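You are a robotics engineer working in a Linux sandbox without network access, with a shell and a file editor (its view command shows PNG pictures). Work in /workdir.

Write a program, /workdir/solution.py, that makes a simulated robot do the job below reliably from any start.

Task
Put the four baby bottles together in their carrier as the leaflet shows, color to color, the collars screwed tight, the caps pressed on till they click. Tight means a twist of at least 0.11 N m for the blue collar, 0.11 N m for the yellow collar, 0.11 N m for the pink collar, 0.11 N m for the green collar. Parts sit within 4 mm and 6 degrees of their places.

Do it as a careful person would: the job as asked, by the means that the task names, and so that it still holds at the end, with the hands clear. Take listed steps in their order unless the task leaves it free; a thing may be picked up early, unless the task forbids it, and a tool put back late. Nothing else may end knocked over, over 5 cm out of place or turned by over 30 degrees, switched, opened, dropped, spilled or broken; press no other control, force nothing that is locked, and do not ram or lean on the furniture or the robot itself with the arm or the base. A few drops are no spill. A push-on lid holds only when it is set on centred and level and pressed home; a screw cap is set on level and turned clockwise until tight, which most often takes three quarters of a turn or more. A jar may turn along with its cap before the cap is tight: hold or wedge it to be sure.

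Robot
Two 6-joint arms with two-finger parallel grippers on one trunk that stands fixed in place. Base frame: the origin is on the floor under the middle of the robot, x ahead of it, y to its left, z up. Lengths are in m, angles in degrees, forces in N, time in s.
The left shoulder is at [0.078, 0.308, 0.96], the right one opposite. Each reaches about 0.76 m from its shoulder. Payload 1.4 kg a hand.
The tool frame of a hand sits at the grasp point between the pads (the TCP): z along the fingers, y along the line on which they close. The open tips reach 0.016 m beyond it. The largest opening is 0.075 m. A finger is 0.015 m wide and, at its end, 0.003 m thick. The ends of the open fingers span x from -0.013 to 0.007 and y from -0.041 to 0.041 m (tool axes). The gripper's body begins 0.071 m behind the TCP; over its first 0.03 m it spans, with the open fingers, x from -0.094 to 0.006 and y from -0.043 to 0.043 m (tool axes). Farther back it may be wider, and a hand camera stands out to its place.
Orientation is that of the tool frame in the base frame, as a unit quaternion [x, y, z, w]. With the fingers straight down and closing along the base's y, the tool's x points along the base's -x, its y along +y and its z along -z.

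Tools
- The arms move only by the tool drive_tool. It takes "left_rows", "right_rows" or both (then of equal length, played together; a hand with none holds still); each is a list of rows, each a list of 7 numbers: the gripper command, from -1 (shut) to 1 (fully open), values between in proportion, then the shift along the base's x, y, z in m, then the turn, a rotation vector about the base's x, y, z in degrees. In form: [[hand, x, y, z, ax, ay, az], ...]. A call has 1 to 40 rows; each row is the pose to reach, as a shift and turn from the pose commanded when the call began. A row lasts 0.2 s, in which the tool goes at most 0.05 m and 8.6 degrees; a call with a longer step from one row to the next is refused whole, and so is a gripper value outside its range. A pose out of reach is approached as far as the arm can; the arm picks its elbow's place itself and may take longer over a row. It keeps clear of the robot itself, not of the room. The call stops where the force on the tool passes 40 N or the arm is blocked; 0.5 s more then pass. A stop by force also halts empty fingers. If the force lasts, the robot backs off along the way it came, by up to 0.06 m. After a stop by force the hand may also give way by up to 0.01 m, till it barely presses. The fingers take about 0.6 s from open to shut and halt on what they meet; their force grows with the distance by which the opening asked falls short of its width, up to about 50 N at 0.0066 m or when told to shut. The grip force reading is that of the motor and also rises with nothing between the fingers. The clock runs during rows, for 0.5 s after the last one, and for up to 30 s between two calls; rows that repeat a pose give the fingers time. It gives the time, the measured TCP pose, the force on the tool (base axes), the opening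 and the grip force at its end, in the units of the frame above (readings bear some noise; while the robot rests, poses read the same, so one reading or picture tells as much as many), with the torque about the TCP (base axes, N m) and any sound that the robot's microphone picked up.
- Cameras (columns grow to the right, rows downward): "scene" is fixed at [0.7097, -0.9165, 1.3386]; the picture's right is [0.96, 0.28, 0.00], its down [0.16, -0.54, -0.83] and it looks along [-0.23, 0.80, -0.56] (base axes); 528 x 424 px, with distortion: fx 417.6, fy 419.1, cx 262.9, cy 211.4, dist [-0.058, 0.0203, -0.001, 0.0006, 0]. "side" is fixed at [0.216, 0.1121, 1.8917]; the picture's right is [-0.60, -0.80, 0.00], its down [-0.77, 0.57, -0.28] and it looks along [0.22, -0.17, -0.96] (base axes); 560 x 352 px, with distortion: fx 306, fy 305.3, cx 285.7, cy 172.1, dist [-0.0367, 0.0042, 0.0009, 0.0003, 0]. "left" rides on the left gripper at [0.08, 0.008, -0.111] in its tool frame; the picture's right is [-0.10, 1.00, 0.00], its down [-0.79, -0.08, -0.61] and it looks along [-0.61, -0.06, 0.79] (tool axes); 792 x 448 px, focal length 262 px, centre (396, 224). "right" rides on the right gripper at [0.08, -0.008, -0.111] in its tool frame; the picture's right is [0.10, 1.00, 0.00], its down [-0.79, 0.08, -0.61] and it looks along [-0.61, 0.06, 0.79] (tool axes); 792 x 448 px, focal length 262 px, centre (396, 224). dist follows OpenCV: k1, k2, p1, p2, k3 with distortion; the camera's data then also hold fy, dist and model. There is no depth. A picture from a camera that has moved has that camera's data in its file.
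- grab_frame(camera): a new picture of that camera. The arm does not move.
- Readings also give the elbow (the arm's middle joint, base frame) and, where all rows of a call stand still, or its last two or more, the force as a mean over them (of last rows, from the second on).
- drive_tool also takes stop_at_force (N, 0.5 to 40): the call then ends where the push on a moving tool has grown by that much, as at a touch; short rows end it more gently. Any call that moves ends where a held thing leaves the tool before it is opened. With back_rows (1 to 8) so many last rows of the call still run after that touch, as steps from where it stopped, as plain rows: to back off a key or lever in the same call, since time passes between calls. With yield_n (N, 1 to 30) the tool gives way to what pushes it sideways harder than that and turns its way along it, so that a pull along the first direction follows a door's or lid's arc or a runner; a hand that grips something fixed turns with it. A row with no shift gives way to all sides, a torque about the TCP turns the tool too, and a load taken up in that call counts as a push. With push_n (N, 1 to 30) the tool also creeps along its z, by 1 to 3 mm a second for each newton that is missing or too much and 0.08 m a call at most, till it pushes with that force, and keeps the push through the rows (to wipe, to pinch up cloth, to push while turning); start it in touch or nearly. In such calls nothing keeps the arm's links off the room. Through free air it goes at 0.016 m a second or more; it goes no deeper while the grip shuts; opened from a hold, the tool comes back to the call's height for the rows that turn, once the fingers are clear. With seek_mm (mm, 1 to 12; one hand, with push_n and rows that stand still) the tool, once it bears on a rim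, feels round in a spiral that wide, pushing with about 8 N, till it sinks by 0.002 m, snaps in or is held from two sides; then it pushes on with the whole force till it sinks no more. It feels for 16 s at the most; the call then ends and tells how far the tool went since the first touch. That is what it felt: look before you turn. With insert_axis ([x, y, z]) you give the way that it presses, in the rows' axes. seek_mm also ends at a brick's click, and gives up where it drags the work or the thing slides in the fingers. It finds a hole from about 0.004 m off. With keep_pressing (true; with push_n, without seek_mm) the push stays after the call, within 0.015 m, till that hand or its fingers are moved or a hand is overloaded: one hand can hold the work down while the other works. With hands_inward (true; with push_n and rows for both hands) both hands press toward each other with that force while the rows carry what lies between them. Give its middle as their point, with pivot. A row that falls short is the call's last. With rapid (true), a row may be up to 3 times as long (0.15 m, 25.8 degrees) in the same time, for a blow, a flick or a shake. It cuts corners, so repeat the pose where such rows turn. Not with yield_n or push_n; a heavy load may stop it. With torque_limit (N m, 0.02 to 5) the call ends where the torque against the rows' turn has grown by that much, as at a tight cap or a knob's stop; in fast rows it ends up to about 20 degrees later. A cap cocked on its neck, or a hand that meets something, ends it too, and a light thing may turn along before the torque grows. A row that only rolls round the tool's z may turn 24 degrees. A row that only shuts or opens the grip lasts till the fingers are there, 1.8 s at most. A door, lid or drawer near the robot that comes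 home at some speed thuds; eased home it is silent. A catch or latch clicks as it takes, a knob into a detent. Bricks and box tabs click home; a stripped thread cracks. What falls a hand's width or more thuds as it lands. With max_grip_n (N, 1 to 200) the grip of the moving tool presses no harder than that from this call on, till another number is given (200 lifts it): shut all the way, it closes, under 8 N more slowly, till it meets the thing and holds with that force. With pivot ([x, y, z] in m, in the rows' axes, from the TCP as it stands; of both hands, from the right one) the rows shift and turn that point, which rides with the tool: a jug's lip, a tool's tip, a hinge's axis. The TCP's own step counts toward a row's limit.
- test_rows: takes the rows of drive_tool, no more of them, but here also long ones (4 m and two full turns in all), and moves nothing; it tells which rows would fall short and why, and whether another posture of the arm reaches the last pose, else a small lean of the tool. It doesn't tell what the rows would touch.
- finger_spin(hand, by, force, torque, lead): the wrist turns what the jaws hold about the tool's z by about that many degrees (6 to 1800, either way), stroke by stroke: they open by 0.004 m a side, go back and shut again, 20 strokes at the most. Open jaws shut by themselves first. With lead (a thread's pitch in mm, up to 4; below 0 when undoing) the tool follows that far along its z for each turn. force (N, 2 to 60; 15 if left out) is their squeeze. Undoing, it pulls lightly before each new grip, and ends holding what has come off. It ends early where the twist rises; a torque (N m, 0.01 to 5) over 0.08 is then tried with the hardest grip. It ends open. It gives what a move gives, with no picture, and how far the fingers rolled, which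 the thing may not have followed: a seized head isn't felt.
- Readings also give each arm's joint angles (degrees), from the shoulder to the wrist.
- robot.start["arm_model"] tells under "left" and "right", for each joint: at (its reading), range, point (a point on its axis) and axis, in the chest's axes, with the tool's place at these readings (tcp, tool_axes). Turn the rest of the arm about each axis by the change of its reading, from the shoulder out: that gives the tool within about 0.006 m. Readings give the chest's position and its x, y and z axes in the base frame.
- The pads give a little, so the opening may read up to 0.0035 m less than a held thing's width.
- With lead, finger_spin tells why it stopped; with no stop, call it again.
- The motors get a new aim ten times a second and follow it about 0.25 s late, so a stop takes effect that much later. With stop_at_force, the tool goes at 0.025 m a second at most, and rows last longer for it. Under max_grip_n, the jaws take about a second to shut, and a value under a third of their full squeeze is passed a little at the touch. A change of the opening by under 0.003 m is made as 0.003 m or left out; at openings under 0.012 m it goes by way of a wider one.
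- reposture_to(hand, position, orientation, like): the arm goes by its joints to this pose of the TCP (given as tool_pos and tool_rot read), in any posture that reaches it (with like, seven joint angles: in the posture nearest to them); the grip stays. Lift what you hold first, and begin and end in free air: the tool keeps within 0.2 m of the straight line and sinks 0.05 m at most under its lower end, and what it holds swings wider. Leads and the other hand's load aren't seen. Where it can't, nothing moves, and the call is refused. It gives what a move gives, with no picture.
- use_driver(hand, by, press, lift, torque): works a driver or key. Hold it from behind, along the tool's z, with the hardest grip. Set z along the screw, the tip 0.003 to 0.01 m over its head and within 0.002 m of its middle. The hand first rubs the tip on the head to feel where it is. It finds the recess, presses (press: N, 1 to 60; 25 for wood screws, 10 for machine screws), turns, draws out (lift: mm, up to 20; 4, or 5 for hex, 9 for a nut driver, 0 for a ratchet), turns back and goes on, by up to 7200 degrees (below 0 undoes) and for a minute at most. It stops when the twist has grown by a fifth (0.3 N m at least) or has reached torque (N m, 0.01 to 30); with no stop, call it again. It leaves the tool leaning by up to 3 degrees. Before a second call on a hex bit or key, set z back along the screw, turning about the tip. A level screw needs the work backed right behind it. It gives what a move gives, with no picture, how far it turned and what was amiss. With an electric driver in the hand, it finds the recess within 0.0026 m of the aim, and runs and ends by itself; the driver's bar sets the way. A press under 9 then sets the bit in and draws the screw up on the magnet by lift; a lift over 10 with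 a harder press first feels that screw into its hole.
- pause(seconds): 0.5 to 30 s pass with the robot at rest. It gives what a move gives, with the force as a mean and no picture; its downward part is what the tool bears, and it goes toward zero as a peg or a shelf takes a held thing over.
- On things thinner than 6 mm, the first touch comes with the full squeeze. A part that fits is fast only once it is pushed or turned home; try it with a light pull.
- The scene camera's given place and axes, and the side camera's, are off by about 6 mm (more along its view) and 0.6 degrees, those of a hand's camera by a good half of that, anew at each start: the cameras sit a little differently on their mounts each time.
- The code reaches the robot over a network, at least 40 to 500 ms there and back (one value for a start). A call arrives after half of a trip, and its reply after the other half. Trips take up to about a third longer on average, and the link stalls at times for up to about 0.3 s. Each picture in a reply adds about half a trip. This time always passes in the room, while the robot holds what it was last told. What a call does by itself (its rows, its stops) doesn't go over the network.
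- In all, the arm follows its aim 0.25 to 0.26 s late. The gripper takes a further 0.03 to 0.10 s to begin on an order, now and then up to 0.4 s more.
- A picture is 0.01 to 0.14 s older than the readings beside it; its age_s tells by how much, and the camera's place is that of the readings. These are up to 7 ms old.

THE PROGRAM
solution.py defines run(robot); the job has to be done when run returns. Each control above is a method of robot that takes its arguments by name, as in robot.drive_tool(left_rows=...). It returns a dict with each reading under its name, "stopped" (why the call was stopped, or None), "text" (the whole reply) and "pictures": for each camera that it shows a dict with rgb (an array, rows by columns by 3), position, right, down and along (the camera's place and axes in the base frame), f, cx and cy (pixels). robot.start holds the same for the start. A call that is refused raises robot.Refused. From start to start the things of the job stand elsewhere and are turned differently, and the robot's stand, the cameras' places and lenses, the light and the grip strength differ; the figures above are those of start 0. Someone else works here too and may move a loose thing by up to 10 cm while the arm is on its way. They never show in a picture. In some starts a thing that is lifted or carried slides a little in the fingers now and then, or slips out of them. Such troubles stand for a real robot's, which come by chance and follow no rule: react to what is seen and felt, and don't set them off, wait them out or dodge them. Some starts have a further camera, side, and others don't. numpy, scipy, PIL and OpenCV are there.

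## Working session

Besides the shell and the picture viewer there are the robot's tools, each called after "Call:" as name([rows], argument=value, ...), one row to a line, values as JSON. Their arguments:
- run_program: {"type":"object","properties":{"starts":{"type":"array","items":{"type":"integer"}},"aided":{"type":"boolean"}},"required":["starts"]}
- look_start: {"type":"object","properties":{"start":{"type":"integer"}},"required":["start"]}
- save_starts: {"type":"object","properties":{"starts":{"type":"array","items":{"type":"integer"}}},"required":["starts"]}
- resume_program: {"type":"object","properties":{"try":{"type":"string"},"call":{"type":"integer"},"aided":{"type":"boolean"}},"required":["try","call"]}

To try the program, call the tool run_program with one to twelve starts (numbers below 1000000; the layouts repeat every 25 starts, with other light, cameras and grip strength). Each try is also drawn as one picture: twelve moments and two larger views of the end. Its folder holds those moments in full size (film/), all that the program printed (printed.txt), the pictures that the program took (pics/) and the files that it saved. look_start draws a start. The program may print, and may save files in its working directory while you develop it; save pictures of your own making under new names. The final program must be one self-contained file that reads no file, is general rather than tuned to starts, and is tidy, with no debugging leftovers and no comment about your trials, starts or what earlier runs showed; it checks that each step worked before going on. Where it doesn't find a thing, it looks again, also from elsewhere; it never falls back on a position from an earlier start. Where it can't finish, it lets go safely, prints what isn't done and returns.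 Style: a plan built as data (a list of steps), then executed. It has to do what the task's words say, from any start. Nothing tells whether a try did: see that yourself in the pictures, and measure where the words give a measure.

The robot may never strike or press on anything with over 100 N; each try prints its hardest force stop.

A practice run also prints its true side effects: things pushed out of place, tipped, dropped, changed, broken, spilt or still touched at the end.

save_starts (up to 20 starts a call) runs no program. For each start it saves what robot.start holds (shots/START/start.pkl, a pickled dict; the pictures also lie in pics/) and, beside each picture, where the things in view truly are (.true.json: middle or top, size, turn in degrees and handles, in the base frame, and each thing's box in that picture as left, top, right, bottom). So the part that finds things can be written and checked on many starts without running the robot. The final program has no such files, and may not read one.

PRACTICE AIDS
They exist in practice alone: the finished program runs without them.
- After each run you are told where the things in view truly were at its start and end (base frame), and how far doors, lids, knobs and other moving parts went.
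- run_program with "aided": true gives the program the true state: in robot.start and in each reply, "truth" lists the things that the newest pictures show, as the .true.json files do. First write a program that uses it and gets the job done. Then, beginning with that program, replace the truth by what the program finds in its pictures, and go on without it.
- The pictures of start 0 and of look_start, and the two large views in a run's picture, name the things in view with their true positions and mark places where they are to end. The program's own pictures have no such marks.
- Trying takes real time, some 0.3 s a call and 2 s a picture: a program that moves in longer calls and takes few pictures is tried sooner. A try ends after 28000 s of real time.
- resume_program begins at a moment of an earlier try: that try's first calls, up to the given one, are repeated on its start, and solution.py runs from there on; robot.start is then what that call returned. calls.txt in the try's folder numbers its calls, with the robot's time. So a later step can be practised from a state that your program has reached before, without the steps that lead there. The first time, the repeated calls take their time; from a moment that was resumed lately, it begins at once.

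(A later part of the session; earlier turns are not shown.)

Call:
run_program(starts=[175,177,178,180,185,186,187,188,190,192,193,194], aided=true)

```text
start 175: the program ran to its end; ended at 1529 s after 816 calls; force stops 0; side effects: none; picture: runs/033_start175/film.png
truly, at the start (base frame, m): bottle carrier middle [0.528, 0.027, 0.758], turned 11.0 degrees; blue baby bottle middle [0.401, 0.335, 0.808], turned -90.0 degrees; vent tube middle [0.465, 0.266, 0.761], turned 4.0 degrees; bottle nipple middle [0.377, -0.288, 0.77], turned 158.0 degrees; yellow baby bottle middle [0.758, 0.158, 0.767], turned 90.0 degrees; vent tube middle [0.582, 0.162, 0.757], turned 162.0 degrees; bottle nipple middle [0.452, -0.312, 0.77], turned -179.0 degrees; pink baby bottle middle [0.52, 0.466, 0.767], turned 179.0 degrees; vent tube middle [0.424, 0.177, 0.759], turned -161.0 degrees; bottle nipple middle [0.53, -0.257, 0.77], turned 77.0 degrees; green baby bottle middle [0.537, 0.277, 0.808], turned -91.0 degrees; vent tube middle [0.357, 0.256, 0.756], turned -156.0 degrees; bottle nipple middle [0.644, -0.176, 0.761], turned 90.0 degrees; blue collar middle [0.557, -0.343, 0.758], turned -174.0 degrees; blue bottle cap middle [0.479, -0.451, 0.774], turned 92.0 degrees; yellow collar middle [0.396, -0.372, 0.758], turned 92.0 degrees
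truly, at the end (base frame, m): bottle carrier middle [0.368, -0.061, 0.758], turned 88.0 degrees; blue baby bottle middle [0.365, -0.184, 0.809], turned 68.0 degrees; vent tube middle [0.371, 0.064, 0.825], turned -116.0 degrees; bottle nipple middle [0.366, -0.102, 0.891], turned 62.0 degrees; yellow baby bottle middle [0.367, -0.102, 0.809], turned -153.0 degrees; vent tube middle [0.37, -0.019, 0.825], turned -69.0 degrees; bottle nipple middle [0.365, -0.183, 0.891], turned 103.0 degrees; pink baby bottle middle [0.37, -0.019, 0.809], turned -114.0 degrees; vent tube middle [0.367, -0.102, 0.825], turned -89.0 degrees; bottle nipple middle [0.37, -0.018, 0.891], turned -11.0 degrees; green baby bottle middle [0.371, 0.063, 0.809], turned 35.0 degrees; vent tube middle [0.365, -0.183, 0.825], turned -100.0 degrees; bottle nipple middle [0.371, 0.063, 0.891], turned -7.0 degrees; blue collar middle [0.365, -0.184, 0.867], turned 72.0 degrees; blue bottle cap middle [0.365, -0.184, 0.895], turned 128.0 degrees; yellow collar middle [0.367, -0.102, 0.867], turned -24.0 degrees
96 p37 Could not put the yellow bottle: no grasp brings the bottle to its seat.
136 p49 Could not put the yellow bottle: no grasp brings the bottle to its seat.
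136 p49 Could not put the yellow bottle: no grasp brings the bottle to its seat.
153 p53 Could not put the yellow bottle: the yellow bottle is not where it was.
806 p206 All four bottles are put together.
PULL blue pressed ([809], [895]) ([821], [908])
calls 816 t1528 cpu 111

start 177: the program ran to its end; ended at 1809 s after 980 calls; force stops 0; side effects: none; picture: runs/033_start177/film.png
truly, at the start (base frame, m): bottle carrier middle [0.342, 0.053, 0.758], turned -157.0 degrees; blue baby bottle middle [0.255, 0.452, 0.808], turned -113.0 degrees; vent tube middle [0.232, 0.296, 0.806], turned 92.0 degrees; bottle nipple middle [0.245, -0.183, 0.77], turned 90.0 degrees; yellow baby bottle middle [0.319, 0.257, 0.808], turned 36.0 degrees; vent tube middle [0.222, 0.376, 0.761], turned -18.0 degrees; bottle nipple middle [0.318, -0.167, 0.77], turned 144.0 degrees; pink baby bottle middle [0.4, 0.444, 0.808], turned -83.0 degrees; vent tube middle [0.331, 0.506, 0.757], turned -16.0 degrees; bottle nipple middle [0.405, -0.183, 0.77], turned 90.0 degrees; green baby bottle middle [0.297, 0.369, 0.808], turned -168.0 degrees; vent tube middle [0.419, 0.315, 0.761], turned 16.0 degrees; bottle nipple middle [0.491, -0.2, 0.77], turned -162.0 degrees; blue collar middle [0.421, -0.249, 0.758], turned 87.0 degrees; blue bottle cap middle [0.317, -0.401, 0.77], turned 0.0 degrees; yellow collar middle [0.245, -0.265, 0.758], turned 90.0 degrees
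truly, at the end (base frame, m): bottle carrier middle [0.364, 0.032, 0.758], turned -133.0 degrees; blue baby bottle middle [0.447, 0.121, 0.809], turned 50.0 degrees; vent tube middle [0.446, 0.12, 0.825], turned -21.0 degrees; bottle nipple middle [0.447, 0.12, 0.891], turned 14.0 degrees; yellow baby bottle middle [0.392, 0.061, 0.809], turned -167.0 degrees; vent tube middle [0.28, -0.056, 0.825], turned -130.0 degrees; bottle nipple middle [0.393, 0.06, 0.891], turned 1.0 degrees; pink baby bottle middle [0.336, 0.003, 0.809], turned 37.0 degrees; vent tube middle [0.393, 0.06, 0.825], turned -24.0 degrees; bottle nipple middle [0.28, -0.056, 0.891], turned -6.0 degrees; green baby bottle middle [0.28, -0.057, 0.809], turned -31.0 degrees; vent tube middle [0.336, 0.002, 0.825], turned 12.0 degrees; bottle nipple middle [0.336, 0.002, 0.891], turned 83.0 degrees; blue collar middle [0.447, 0.121, 0.867], turned 10.0 degrees; blue bottle cap middle [0.447, 0.121, 0.895], turned -140.0 degrees; yellow collar middle [0.392, 0.061, 0.867], turned 69.0 degrees
233 p78 Could not put the green tube: the teal tube lies a little differently.
314 p101 Could not put the pink nipple: the beige nipple is not where it was.
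724 p183 Could not press the blue cap: the blue cap did not click and has to be set on anew.
823 p211 Could not put the pink cap: the pink cap does not go onto its seat.
961 p261 All four bottles are put together.
PULL blue at release ([809], [895]) ([820], [907])
PULL yellow pressed ([809], []) ([821], [])
calls 980 t1809 cpu 138

start 178: the program ran to its end; ended at 1850 s after 795 calls; force stops 0; side effects: none; picture: runs/033_start178/film.png
truly, at the start (base frame, m): bottle carrier middle [0.489, 0.083, 0.758], turned -25.0 degrees; blue baby bottle middle [0.428, 0.567, 0.766], turned -179.0 degrees; vent tube middle [0.335, 0.245, 0.752], turned 72.0 degrees; bottle nipple middle [0.435, -0.175, 0.77], turned -125.0 degrees; yellow baby bottle middle [0.735, 0.362, 0.766], turned 112.0 degrees; vent tube middle [0.368, 0.359, 0.756], turned 101.0 degrees; bottle nipple middle [0.504, -0.159, 0.77], turned -6.0 degrees; pink baby bottle middle [0.511, 0.43, 0.808], turned 176.0 degrees; vent tube middle [0.619, 0.222, 0.756], turned 133.0 degrees; bottle nipple middle [0.555, -0.183, 0.77], turned 90.0 degrees; green baby bottle middle [0.47, 0.331, 0.808], turned -129.0 degrees; vent tube middle [0.427, 0.23, 0.756], turned -127.0 degrees; bottle nipple middle [0.663, -0.155, 0.77], turned 18.0 degrees; blue collar middle [0.555, -0.265, 0.758], turned 90.0 degrees; blue bottle cap middle [0.467, -0.38, 0.774], turned -78.0 degrees; yellow collar middle [0.358, -0.263, 0.758], turned -51.0 degrees
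truly, at the end (base frame, m): bottle carrier middle [0.442, 0.039, 0.758], turned -121.0 degrees; blue baby bottle middle [0.504, 0.146, 0.809], turned 26.0 degrees; vent tube middle [0.462, 0.074, 0.825], turned -16.0 degrees; bottle nipple middle [0.504, 0.147, 0.891], turned 108.0 degrees; yellow baby bottle middle [0.463, 0.073, 0.809], turned -58.0 degrees; vent tube middle [0.505, 0.146, 0.825], turned -56.0 degrees; bottle nipple middle [0.42, 0.005, 0.891], turned -111.0 degrees; pink baby bottle middle [0.42, 0.004, 0.809], turned -35.0 degrees; vent tube middle [0.379, -0.067, 0.825], turned 93.0 degrees; bottle nipple middle [0.462, 0.074, 0.891], turned -36.0 degrees; green baby bottle middle [0.38, -0.067, 0.809], turned 18.0 degrees; vent tube middle [0.42, 0.004, 0.825], turned 46.0 degrees; bottle nipple middle [0.38, -0.067, 0.891], turned -95.0 degrees; blue collar middle [0.504, 0.146, 0.867], turned 63.0 degrees; blue bottle cap middle [0.504, 0.146, 0.895], turned -50.0 degrees; yellow collar middle [0.463, 0.073, 0.867], turned -165.0 degrees
246 p81 Could not put the green tube: no grasp brings the tube to its seat.
785 p188 All four bottles are put together.
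PULL blue pressed ([809], [895]) ([824], [910])
calls 795 t1849 cpu 86

start 180: the program ran to its end; ended at 1828 s after 819 calls; force stops 0; side effects: none; picture: runs/033_start180/film.png
truly, at the start (base frame, m): bottle carrier middle [0.365, 0.158, 0.758], turned -21.0 degrees; blue baby bottle middle [0.281, 0.562, 0.808], turned 175.0 degrees; vent tube middle [0.27, 0.41, 0.761], turned -98.0 degrees; bottle nipple middle [0.236, -0.082, 0.77], turned 40.0 degrees; yellow baby bottle middle [0.467, 0.459, 0.808], turned -92.0 degrees; vent tube middle [0.372, 0.388, 0.761], turned -159.0 degrees; bottle nipple middle [0.32, -0.086, 0.77], turned -28.0 degrees; pink baby bottle middle [0.37, 0.67, 0.766], turned 5.0 degrees; vent tube middle [0.221, 0.473, 0.756], turned -82.0 degrees; bottle nipple middle [0.395, -0.112, 0.77], turned 8.0 degrees; green baby bottle middle [0.393, 0.481, 0.808], turned -164.0 degrees; vent tube middle [0.321, 0.489, 0.761], turned -34.0 degrees; bottle nipple middle [0.522, -0.076, 0.77], turned 144.0 degrees; blue collar middle [0.494, -0.244, 0.758], turned -74.0 degrees; blue bottle cap middle [0.309, -0.286, 0.774], turned 179.0 degrees; yellow collar middle [0.233, -0.195, 0.758], turned 104.0 degrees
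truly, at the end (base frame, m): bottle carrier middle [0.346, 0.134, 0.758], turned -81.0 degrees; blue baby bottle middle [0.327, 0.255, 0.809], turned -20.0 degrees; vent tube middle [0.352, 0.093, 0.825], turned -136.0 degrees; bottle nipple middle [0.327, 0.254, 0.891], turned -36.0 degrees; yellow baby bottle middle [0.34, 0.175, 0.809], turned 75.0 degrees; vent tube middle [0.339, 0.174, 0.825], turned -68.0 degrees; bottle nipple middle [0.352, 0.093, 0.891], turned -149.0 degrees; pink baby bottle middle [0.353, 0.094, 0.809], turned 103.0 degrees; vent tube middle [0.364, 0.012, 0.825], turned -99.0 degrees; bottle nipple middle [0.365, 0.013, 0.891], turned -110.0 degrees; green baby bottle middle [0.364, 0.013, 0.809], turned -12.0 degrees; vent tube middle [0.327, 0.254, 0.825], turned -127.0 degrees; bottle nipple middle [0.34, 0.175, 0.891], turned 31.0 degrees; blue collar middle [0.327, 0.255, 0.867], turned -139.0 degrees; blue bottle cap middle [0.327, 0.255, 0.895], turned -124.0 degrees; yellow collar middle [0.34, 0.175, 0.867], turned -43.0 degrees
297 p96 Could not put the yellow nipple: the fingers did not get hold of the beige nipple.
809 p196 All four bottles are put together.
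PULL blue pressed ([809], [895]) ([819], [906])
calls 819 t1828 cpu 86

start 185: the program ran to its end; ended at 1920 s after 884 calls; force stops 0; side effects: none; picture: runs/033_start185/film.png
truly, at the start (base frame, m): bottle carrier middle [0.484, 0.157, 0.758], turned -179.0 degrees; blue baby bottle middle [0.324, 0.493, 0.808], turned 61.0 degrees; vent tube middle [0.514, 0.399, 0.761], turned -141.0 degrees; bottle nipple middle [0.308, -0.155, 0.77], turned 64.0 degrees; yellow baby bottle middle [0.702, 0.408, 0.767], turned -86.0 degrees; vent tube middle [0.323, 0.306, 0.756], turned -112.0 degrees; bottle nipple middle [0.49, -0.367, 0.761], turned -73.0 degrees; pink baby bottle middle [0.476, 0.495, 0.808], turned 13.0 degrees; vent tube middle [0.386, 0.3, 0.757], turned 164.0 degrees; bottle nipple middle [0.391, -0.114, 0.77], turned 112.0 degrees; green baby bottle middle [0.426, 0.408, 0.808], turned -66.0 degrees; vent tube middle [0.606, 0.235, 0.752], turned 48.0 degrees; bottle nipple middle [0.676, -0.172, 0.761], turned 126.0 degrees; blue collar middle [0.505, -0.215, 0.758], turned 90.0 degrees; blue bottle cap middle [0.429, -0.274, 0.774], turned 145.0 degrees; yellow collar middle [0.345, -0.215, 0.758], turned 90.0 degrees
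truly, at the end (base frame, m): bottle carrier middle [0.387, 0.09, 0.758], turned -119.0 degrees; blue baby bottle middle [0.448, 0.197, 0.809], turned -122.0 degrees; vent tube middle [0.448, 0.198, 0.825], turned -71.0 degrees; bottle nipple middle [0.447, 0.198, 0.891], turned -21.0 degrees; yellow baby bottle middle [0.406, 0.125, 0.809], turned -108.0 degrees; vent tube middle [0.327, -0.017, 0.825], turned -105.0 degrees; bottle nipple middle [0.366, 0.053, 0.891], turned -136.0 degrees; pink baby bottle middle [0.367, 0.054, 0.809], turned 171.0 degrees; vent tube middle [0.407, 0.126, 0.825], turned -69.0 degrees; bottle nipple middle [0.407, 0.126, 0.891], turned -7.0 degrees; green baby bottle middle [0.326, -0.017, 0.809], turned 75.0 degrees; vent tube middle [0.366, 0.053, 0.825], turned -149.0 degrees; bottle nipple middle [0.327, -0.017, 0.891], turned 7.0 degrees; blue collar middle [0.448, 0.197, 0.867], turned 65.0 degrees; blue bottle cap middle [0.448, 0.197, 0.895], turned -157.0 degrees; yellow collar middle [0.406, 0.125, 0.867], turned -8.0 degrees
592 p146 Could not put the green collar: the green collar does not sit right.
874 p226 All four bottles are put together.
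PULL blue pressed ([809], [895]) ([823], [909])
calls 884 t1920 cpu 107

start 186: the program ran to its end; ended at 1579 s after 756 calls; force stops 0; side effects: none; picture: runs/033_start186/film.png
truly, at the start (base frame, m): bottle carrier middle [0.486, -0.023, 0.758], turned 0.0 degrees; blue baby bottle middle [0.354, 0.284, 0.808], turned 31.0 degrees; vent tube middle [0.385, 0.093, 0.756], turned -130.0 degrees; bottle nipple middle [0.31, -0.321, 0.77], turned -2.0 degrees; yellow baby bottle middle [0.609, 0.206, 0.808], turned 81.0 degrees; vent tube middle [0.519, 0.095, 0.757], turned 120.0 degrees; bottle nipple middle [0.435, -0.341, 0.77], turned 167.0 degrees; pink baby bottle middle [0.477, 0.303, 0.808], turned -9.0 degrees; vent tube middle [0.524, 0.21, 0.761], turned 63.0 degrees; bottle nipple middle [0.503, -0.33, 0.77], turned 91.0 degrees; green baby bottle middle [0.38, 0.187, 0.808], turned -39.0 degrees; vent tube middle [0.615, 0.111, 0.758], turned 161.0 degrees; bottle nipple middle [0.602, -0.203, 0.761], turned 87.0 degrees; blue collar middle [0.505, -0.412, 0.758], turned 91.0 degrees; blue bottle cap middle [0.426, -0.495, 0.774], turned 91.0 degrees; yellow collar middle [0.345, -0.415, 0.758], turned 91.0 degrees
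truly, at the end (base frame, m): bottle carrier middle [0.347, -0.099, 0.758], turned -78.0 degrees; blue baby bottle middle [0.321, 0.02, 0.809], turned -153.0 degrees; vent tube middle [0.32, 0.02, 0.825], turned -32.0 degrees; bottle nipple middle [0.32, 0.019, 0.891], turned -60.0 degrees; yellow baby bottle middle [0.338, -0.058, 0.809], turned -105.0 degrees; vent tube middle [0.357, -0.14, 0.825], turned -57.0 degrees; bottle nipple middle [0.357, -0.14, 0.891], turned 73.0 degrees; pink baby bottle middle [0.356, -0.14, 0.809], turned 161.0 degrees; vent tube middle [0.371, -0.218, 0.825], turned -163.0 degrees; bottle nipple middle [0.338, -0.058, 0.891], turned -4.0 degrees; green baby bottle middle [0.372, -0.218, 0.809], turned 127.0 degrees; vent tube middle [0.338, -0.058, 0.825], turned -102.0 degrees; bottle nipple middle [0.371, -0.218, 0.891], turned -69.0 degrees; blue collar middle [0.321, 0.02, 0.867], turned 18.0 degrees; blue bottle cap middle [0.321, 0.02, 0.895], turned 175.0 degrees; yellow collar middle [0.338, -0.058, 0.867], turned 18.0 degrees
746 p185 All four bottles are put together.
PULL blue pressed ([809], [895]) ([824], [910])
calls 756 t1578 cpu 83

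start 187: the program ran to its end; ended at 1620 s after 836 calls; force stops 0; side effects: none; picture: runs/033_start187/film.png
truly, at the start (base frame, m): bottle carrier middle [0.44, 0.1, 0.758], turned -90.0 degrees; blue baby bottle middle [0.349, 0.506, 0.808], turned -141.0 degrees; vent tube middle [0.489, 0.312, 0.756], turned -36.0 degrees; bottle nipple middle [0.319, -0.116, 0.77], turned -55.0 degrees; yellow baby bottle middle [0.665, 0.427, 0.767], turned 89.0 degrees; vent tube middle [0.392, 0.299, 0.757], turned -123.0 degrees; bottle nipple middle [0.385, -0.142, 0.77], turned 93.0 degrees; pink baby bottle middle [0.46, 0.497, 0.808], turned -80.0 degrees; vent tube middle [0.445, 0.423, 0.761], turned 47.0 degrees; bottle nipple middle [0.465, -0.139, 0.77], turned 93.0 degrees; green baby bottle middle [0.375, 0.415, 0.808], turned -65.0 degrees; vent tube middle [0.281, 0.437, 0.761], turned -19.0 degrees; bottle nipple middle [0.531, 0.023, 0.761], turned 164.0 degrees; blue collar middle [0.469, -0.22, 0.758], turned 93.0 degrees; blue bottle cap middle [0.415, -0.294, 0.774], turned -81.0 degrees; yellow collar middle [0.309, -0.227, 0.758], turned 93.0 degrees
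truly, at the end (base frame, m): bottle carrier middle [0.349, 0.076, 0.758], turned -72.0 degrees; blue baby bottle middle [0.312, 0.192, 0.809], turned 31.0 degrees; vent tube middle [0.36, 0.039, 0.825], turned -59.0 degrees; bottle nipple middle [0.311, 0.192, 0.891], turned -136.0 degrees; yellow baby bottle middle [0.337, 0.115, 0.809], turned 44.0 degrees; vent tube middle [0.384, -0.042, 0.825], turned -147.0 degrees; bottle nipple middle [0.361, 0.039, 0.891], turned -42.0 degrees; pink baby bottle middle [0.361, 0.038, 0.809], turned 103.0 degrees; vent tube middle [0.311, 0.192, 0.825], turned -78.0 degrees; bottle nipple middle [0.385, -0.043, 0.891], turned -12.0 degrees; green baby bottle middle [0.386, -0.042, 0.809], turned 96.0 degrees; vent tube middle [0.338, 0.115, 0.825], turned 1.0 degrees; bottle nipple middle [0.338, 0.116, 0.891], turned 14.0 degrees; blue collar middle [0.312, 0.192, 0.867], turned 64.0 degrees; blue bottle cap middle [0.312, 0.192, 0.895], turned -20.0 degrees; yellow collar middle [0.337, 0.115, 0.867], turned -37.0 degrees
105 p39 Could not put the yellow bottle: stopped in row 5 (left hand): the held thing left the tool; the commanded pose is now the measured one.
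826 p212 All four bottles are put together.
PULL blue pressed ([809], [895]) ([821], [907])
calls 836 t1620 cpu 96

start 188: the program ran to its end; ended at 1522 s after 831 calls; force stops 0; side effects: none; picture: runs/033_start188/film.png
truly, at the start (base frame, m): bottle carrier middle [0.489, 0.05, 0.758], turned 88.0 degrees; blue baby bottle middle [0.273, 0.472, 0.808], turned 113.0 degrees; vent tube middle [0.565, 0.259, 0.755], turned 160.0 degrees; bottle nipple middle [0.252, -0.414, 0.761], turned -83.0 degrees; yellow baby bottle middle [0.567, 0.36, 0.808], turned 43.0 degrees; vent tube middle [0.365, 0.301, 0.761], turned 118.0 degrees; bottle nipple middle [0.395, -0.182, 0.77], turned 55.0 degrees; pink baby bottle middle [0.386, 0.385, 0.808], turned 42.0 degrees; vent tube middle [0.244, 0.368, 0.757], turned 124.0 degrees; bottle nipple middle [0.31, -0.163, 0.77], turned 95.0 degrees; green baby bottle middle [0.317, 0.575, 0.767], turned -177.0 degrees; vent tube middle [0.473, 0.297, 0.76], turned 179.0 degrees; bottle nipple middle [0.513, -0.155, 0.77], turned 45.0 degrees; blue collar middle [0.458, -0.41, 0.749], turned 89.0 degrees; blue bottle cap middle [0.352, -0.408, 0.77], turned -5.0 degrees; yellow collar middle [0.303, -0.243, 0.758], turned 152.0 degrees
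truly, at the end (base frame, m): bottle carrier middle [0.347, 0.054, 0.758], turned 107.0 degrees; blue baby bottle middle [0.383, -0.063, 0.809], turned -94.0 degrees; vent tube middle [0.384, -0.063, 0.825], turned 177.0 degrees; bottle nipple middle [0.383, -0.063, 0.891], turned -99.0 degrees; yellow baby bottle middle [0.358, 0.015, 0.809], turned -131.0 degrees; vent tube middle [0.312, 0.171, 0.825], turned -80.0 degrees; bottle nipple middle [0.358, 0.016, 0.891], turned -38.0 degrees; pink baby bottle middle [0.336, 0.094, 0.809], turned -173.0 degrees; vent tube middle [0.358, 0.016, 0.825], turned -88.0 degrees; green baby bottle middle [0.311, 0.172, 0.809], turned -9.0 degrees; vent tube middle [0.336, 0.094, 0.825], turned -84.0 degrees; bottle nipple middle [0.336, 0.094, 0.891], turned -44.0 degrees; blue collar middle [0.383, -0.063, 0.867], turned 71.0 degrees; blue bottle cap middle [0.383, -0.063, 0.895], turned 110.0 degrees; yellow collar middle [0.358, 0.015, 0.867], turned 36.0 degrees; yellow bottle cap middle [0.358, 0.015, 0.895], turned 85.0 degrees
60 p27 Could not fetch the carrier: the carrier cannot be brought within reach.
60 p27 Could not fetch the carrier: the carrier cannot be brought within reach.
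60 p27 Could not fetch the carrier: the carrier cannot be brought within reach.
169 p58 Could not put the blue tube: the fingers did not get hold of the teal tube.
221 p74 Could not put the green tube: the teal tube does not show in the fingers as it should.
821 p212 All four bottles are put together.
PULL blue pressed ([809], [895]) ([820], [906])
calls 831 t1522 cpu 192

start 190: the program ran to its end; ended at 1610 s after 841 calls; force stops 0; side effects: none; picture: runs/033_start190/film.png
truly, at the start (base frame, m): bottle carrier middle [0.401, 0.007, 0.758], turned -18.0 degrees; blue baby bottle middle [0.279, 0.411, 0.808], turned 25.0 degrees; vent tube middle [0.26, 0.294, 0.757], turned 114.0 degrees; bottle nipple middle [0.242, -0.179, 0.767], turned -153.0 degrees; yellow baby bottle middle [0.519, 0.335, 0.808], turned -93.0 degrees; vent tube middle [0.255, 0.155, 0.752], turned 45.0 degrees; bottle nipple middle [0.382, -0.156, 0.77], turned -22.0 degrees; pink baby bottle middle [0.433, 0.423, 0.808], turned 31.0 degrees; vent tube middle [0.45, 0.328, 0.761], turned -176.0 degrees; bottle nipple middle [0.539, -0.417, 0.761], turned 31.0 degrees; green baby bottle middle [0.359, 0.312, 0.808], turned -172.0 degrees; vent tube middle [0.37, 0.382, 0.761], turned -100.0 degrees; bottle nipple middle [0.583, -0.179, 0.767], turned 34.0 degrees; blue collar middle [0.45, -0.259, 0.758], turned 88.0 degrees; blue bottle cap middle [0.368, -0.339, 0.774], turned 88.0 degrees; yellow collar middle [0.29, -0.255, 0.758], turned 88.0 degrees
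truly, at the end (base frame, m): bottle carrier middle [0.355, 0.037, 0.758], turned 54.0 degrees; blue baby bottle middle [0.283, -0.061, 0.809], turned -176.0 degrees; vent tube middle [0.283, -0.062, 0.825], turned -74.0 degrees; bottle nipple middle [0.38, 0.07, 0.891], turned -134.0 degrees; yellow baby bottle middle [0.33, 0.003, 0.809], turned 103.0 degrees; vent tube middle [0.428, 0.136, 0.825], turned 74.0 degrees; bottle nipple middle [0.284, -0.062, 0.891], turned -143.0 degrees; pink baby bottle middle [0.379, 0.071, 0.809], turned -133.0 degrees; vent tube middle [0.331, 0.002, 0.825], turned -100.0 degrees; bottle nipple middle [0.331, 0.002, 0.891], turned -59.0 degrees; green baby bottle middle [0.428, 0.136, 0.809], turned 32.0 degrees; vent tube middle [0.38, 0.07, 0.825], turned -47.0 degrees; bottle nipple middle [0.428, 0.136, 0.891], turned -31.0 degrees; blue collar middle [0.283, -0.061, 0.867], turned 47.0 degrees; blue bottle cap middle [0.283, -0.061, 0.897], turned 142.0 degrees; yellow collar middle [0.33, 0.003, 0.867], turned -91.0 degrees
315 p101 Could not put the pink nipple: the beige nipple does not show in the fingers as it should.
821 p211 All four bottles are put together.
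PULL blue at release ([809], [897]) ([827], [915])
PULL yellow pressed ([809], []) ([824], [])
calls 841 t1610 cpu 110

start 192: the program ran to its end; ended at 1884 s after 824 calls; force stops 0; side effects: none; picture: runs/033_start192/film.png
truly, at the start (base frame, m): bottle carrier middle [0.334, 0.089, 0.758], turned -155.0 degrees; blue baby bottle middle [0.244, 0.378, 0.808], turned 85.0 degrees; vent tube middle [0.411, 0.409, 0.761], turned -3.0 degrees; bottle nipple middle [0.31, -0.152, 0.77], turned -5.0 degrees; yellow baby bottle middle [0.477, 0.366, 0.808], turned -97.0 degrees; vent tube middle [0.375, 0.245, 0.756], turned -157.0 degrees; bottle nipple middle [0.324, -0.208, 0.77], turned 101.0 degrees; pink baby bottle middle [0.35, 0.463, 0.808], turned -87.0 degrees; vent tube middle [0.207, 0.302, 0.757], turned 122.0 degrees; bottle nipple middle [0.405, -0.183, 0.77], turned 90.0 degrees; green baby bottle middle [0.237, 0.457, 0.808], turned -9.0 degrees; vent tube middle [0.516, 0.271, 0.756], turned 115.0 degrees; bottle nipple middle [0.486, -0.074, 0.761], turned -91.0 degrees; blue collar middle [0.422, -0.296, 0.758], turned 50.0 degrees; blue bottle cap middle [0.325, -0.347, 0.774], turned 90.0 degrees; yellow collar middle [0.2, -0.249, 0.757], turned -1.0 degrees
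truly, at the end (base frame, m): bottle carrier middle [0.342, 0.047, 0.758], turned -71.0 degrees; blue baby bottle middle [0.302, 0.164, 0.809], turned -63.0 degrees; vent tube middle [0.33, 0.087, 0.825], turned 27.0 degrees; bottle nipple middle [0.302, 0.165, 0.891], turned -108.0 degrees; yellow baby bottle middle [0.329, 0.087, 0.809], turned 92.0 degrees; vent tube middle [0.302, 0.164, 0.825], turned -7.0 degrees; bottle nipple middle [0.355, 0.009, 0.891], turned -124.0 degrees; pink baby bottle middle [0.354, 0.008, 0.809], turned 63.0 degrees; vent tube middle [0.355, 0.009, 0.825], turned -90.0 degrees; bottle nipple middle [0.329, 0.087, 0.891], turned 15.0 degrees; green baby bottle middle [0.381, -0.068, 0.809], turned 126.0 degrees; vent tube middle [0.381, -0.068, 0.825], turned -34.0 degrees; bottle nipple middle [0.382, -0.067, 0.891], turned 137.0 degrees; blue collar middle [0.302, 0.164, 0.867], turned -15.0 degrees; blue bottle cap middle [0.302, 0.165, 0.897], turned -165.0 degrees; yellow collar middle [0.329, 0.087, 0.867], turned 38.0 degrees
217 p74 Could not put the green tube: the teal tube cannot be set down as it is held.
794 p203 All four bottles are put together.
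PULL blue at release ([809], [897]) ([822], [909])
PULL pink at release ([809], []) ([823], [])
PULL yellow pressed ([809], []) ([821], [])
calls 824 t1884 cpu 96

start 193: the program ran to its end; ended at 1753 s after 848 calls; force stops 0; side effects: none; picture: runs/033_start193/film.png
truly, at the start (base frame, m): bottle carrier middle [0.422, 0.0, 0.758], turned -168.0 degrees; blue baby bottle middle [0.279, 0.584, 0.766], turned 0.0 degrees; vent tube middle [0.473, 0.257, 0.756], turned -170.0 degrees; bottle nipple middle [0.327, -0.158, 0.77], turned -2.0 degrees; yellow baby bottle middle [0.52, 0.365, 0.808], turned -95.0 degrees; vent tube middle [0.308, 0.258, 0.756], turned -19.0 degrees; bottle nipple middle [0.427, -0.193, 0.77], turned 68.0 degrees; pink baby bottle middle [0.449, 0.435, 0.808], turned 5.0 degrees; vent tube middle [0.407, 0.23, 0.756], turned -140.0 degrees; bottle nipple middle [0.472, -0.412, 0.761], turned -179.0 degrees; green baby bottle middle [0.266, 0.359, 0.808], turned 28.0 degrees; vent tube middle [0.379, 0.369, 0.761], turned -101.0 degrees; bottle nipple middle [0.719, -0.232, 0.761], turned -44.0 degrees; blue collar middle [0.455, -0.265, 0.758], turned 90.0 degrees; blue bottle cap middle [0.336, -0.375, 0.774], turned -100.0 degrees; yellow collar middle [0.247, -0.276, 0.756], turned 134.0 degrees
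truly, at the end (base frame, m): bottle carrier middle [0.331, 0.026, 0.758], turned 115.0 degrees; blue baby bottle middle [0.383, -0.085, 0.809], turned 59.0 degrees; vent tube middle [0.384, -0.085, 0.825], turned -39.0 degrees; bottle nipple middle [0.383, -0.085, 0.891], turned 150.0 degrees; yellow baby bottle middle [0.349, -0.011, 0.809], turned 93.0 degrees; vent tube middle [0.278, 0.137, 0.825], turned -133.0 degrees; bottle nipple middle [0.348, -0.011, 0.891], turned -40.0 degrees; pink baby bottle middle [0.313, 0.063, 0.809], turned 140.0 degrees; vent tube middle [0.348, -0.011, 0.825], turned 78.0 degrees; green baby bottle middle [0.279, 0.138, 0.809], turned 178.0 degrees; vent tube middle [0.313, 0.063, 0.825], turned 1.0 degrees; bottle nipple middle [0.278, 0.138, 0.891], turned -116.0 degrees; blue collar middle [0.383, -0.085, 0.867], turned -130.0 degrees; blue bottle cap middle [0.383, -0.085, 0.895], turned -53.0 degrees; yellow collar middle [0.349, -0.011, 0.867], turned -105.0 degrees; yellow bottle cap middle [0.349, -0.011, 0.895], turned 124.0 degrees
367 p109 Could not screw the blue collar: a move fell short.
582 p136 Could not screw the blue collar: the blue bottle is not where it was.
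838 p209 All four bottles are put together.
PULL blue pressed ([809], [895]) ([820], [906])
calls 848 t1753 cpu 114

start 194: the program ran to its end; ended at 1686 s after 809 calls; force stops 0; side effects: none; picture: runs/033_start194/film.png
truly, at the start (base frame, m): bottle carrier middle [0.517, -0.098, 0.758], turned -95.0 degrees; blue baby bottle middle [0.381, 0.217, 0.808], turned -46.0 degrees; vent tube middle [0.383, 0.336, 0.756], turned -168.0 degrees; bottle nipple middle [0.352, -0.355, 0.77], turned 19.0 degrees; yellow baby bottle middle [0.642, 0.211, 0.808], turned 125.0 degrees; vent tube middle [0.476, 0.121, 0.761], turned -106.0 degrees; bottle nipple middle [0.421, -0.319, 0.77], turned 95.0 degrees; pink baby bottle middle [0.56, 0.297, 0.808], turned -80.0 degrees; vent tube middle [0.342, 0.09, 0.757], turned 158.0 degrees; bottle nipple middle [0.539, -0.329, 0.77], turned 91.0 degrees; green baby bottle middle [0.47, 0.424, 0.767], turned -179.0 degrees; vent tube middle [0.712, 0.093, 0.752], turned 25.0 degrees; bottle nipple middle [0.702, -0.352, 0.761], turned 89.0 degrees; blue collar middle [0.541, -0.411, 0.758], turned 91.0 degrees; blue bottle cap middle [0.463, -0.495, 0.774], turned 91.0 degrees; yellow collar middle [0.371, -0.43, 0.758], turned -17.0 degrees
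truly, at the end (base frame, m): bottle carrier middle [0.385, -0.09, 0.758], turned -101.0 degrees; blue baby bottle middle [0.407, 0.032, 0.809], turned 163.0 degrees; vent tube middle [0.407, 0.032, 0.825], turned -72.0 degrees; bottle nipple middle [0.378, -0.129, 0.891], turned -59.0 degrees; yellow baby bottle middle [0.393, -0.049, 0.809], turned 4.0 degrees; vent tube middle [0.378, -0.128, 0.825], turned 28.0 degrees; bottle nipple middle [0.394, -0.05, 0.891], turned 16.0 degrees; pink baby bottle middle [0.377, -0.129, 0.809], turned 96.0 degrees; vent tube middle [0.394, -0.05, 0.825], turned -85.0 degrees; bottle nipple middle [0.407, 0.031, 0.891], turned 11.0 degrees; green baby bottle middle [0.362, -0.21, 0.809], turned -12.0 degrees; vent tube middle [0.363, -0.209, 0.825], turned -34.0 degrees; bottle nipple middle [0.363, -0.209, 0.891], turned -10.0 degrees; blue collar middle [0.407, 0.032, 0.867], turned 26.0 degrees; blue bottle cap middle [0.407, 0.032, 0.895], turned 158.0 degrees; yellow collar middle [0.393, -0.049, 0.867], turned -123.0 degrees
217 p72 Could not put the green tube: no grasp brings the tube to its seat.
217 p72 Could not put the green tube: no grasp brings the tube to its seat.
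471 p122 Could not put the pink collar: the pink collar is not where it was.
799 p206 All four bottles are put together.
PULL blue pressed ([809], [895]) ([822], [909])
calls 809 t1686 cpu 86
```

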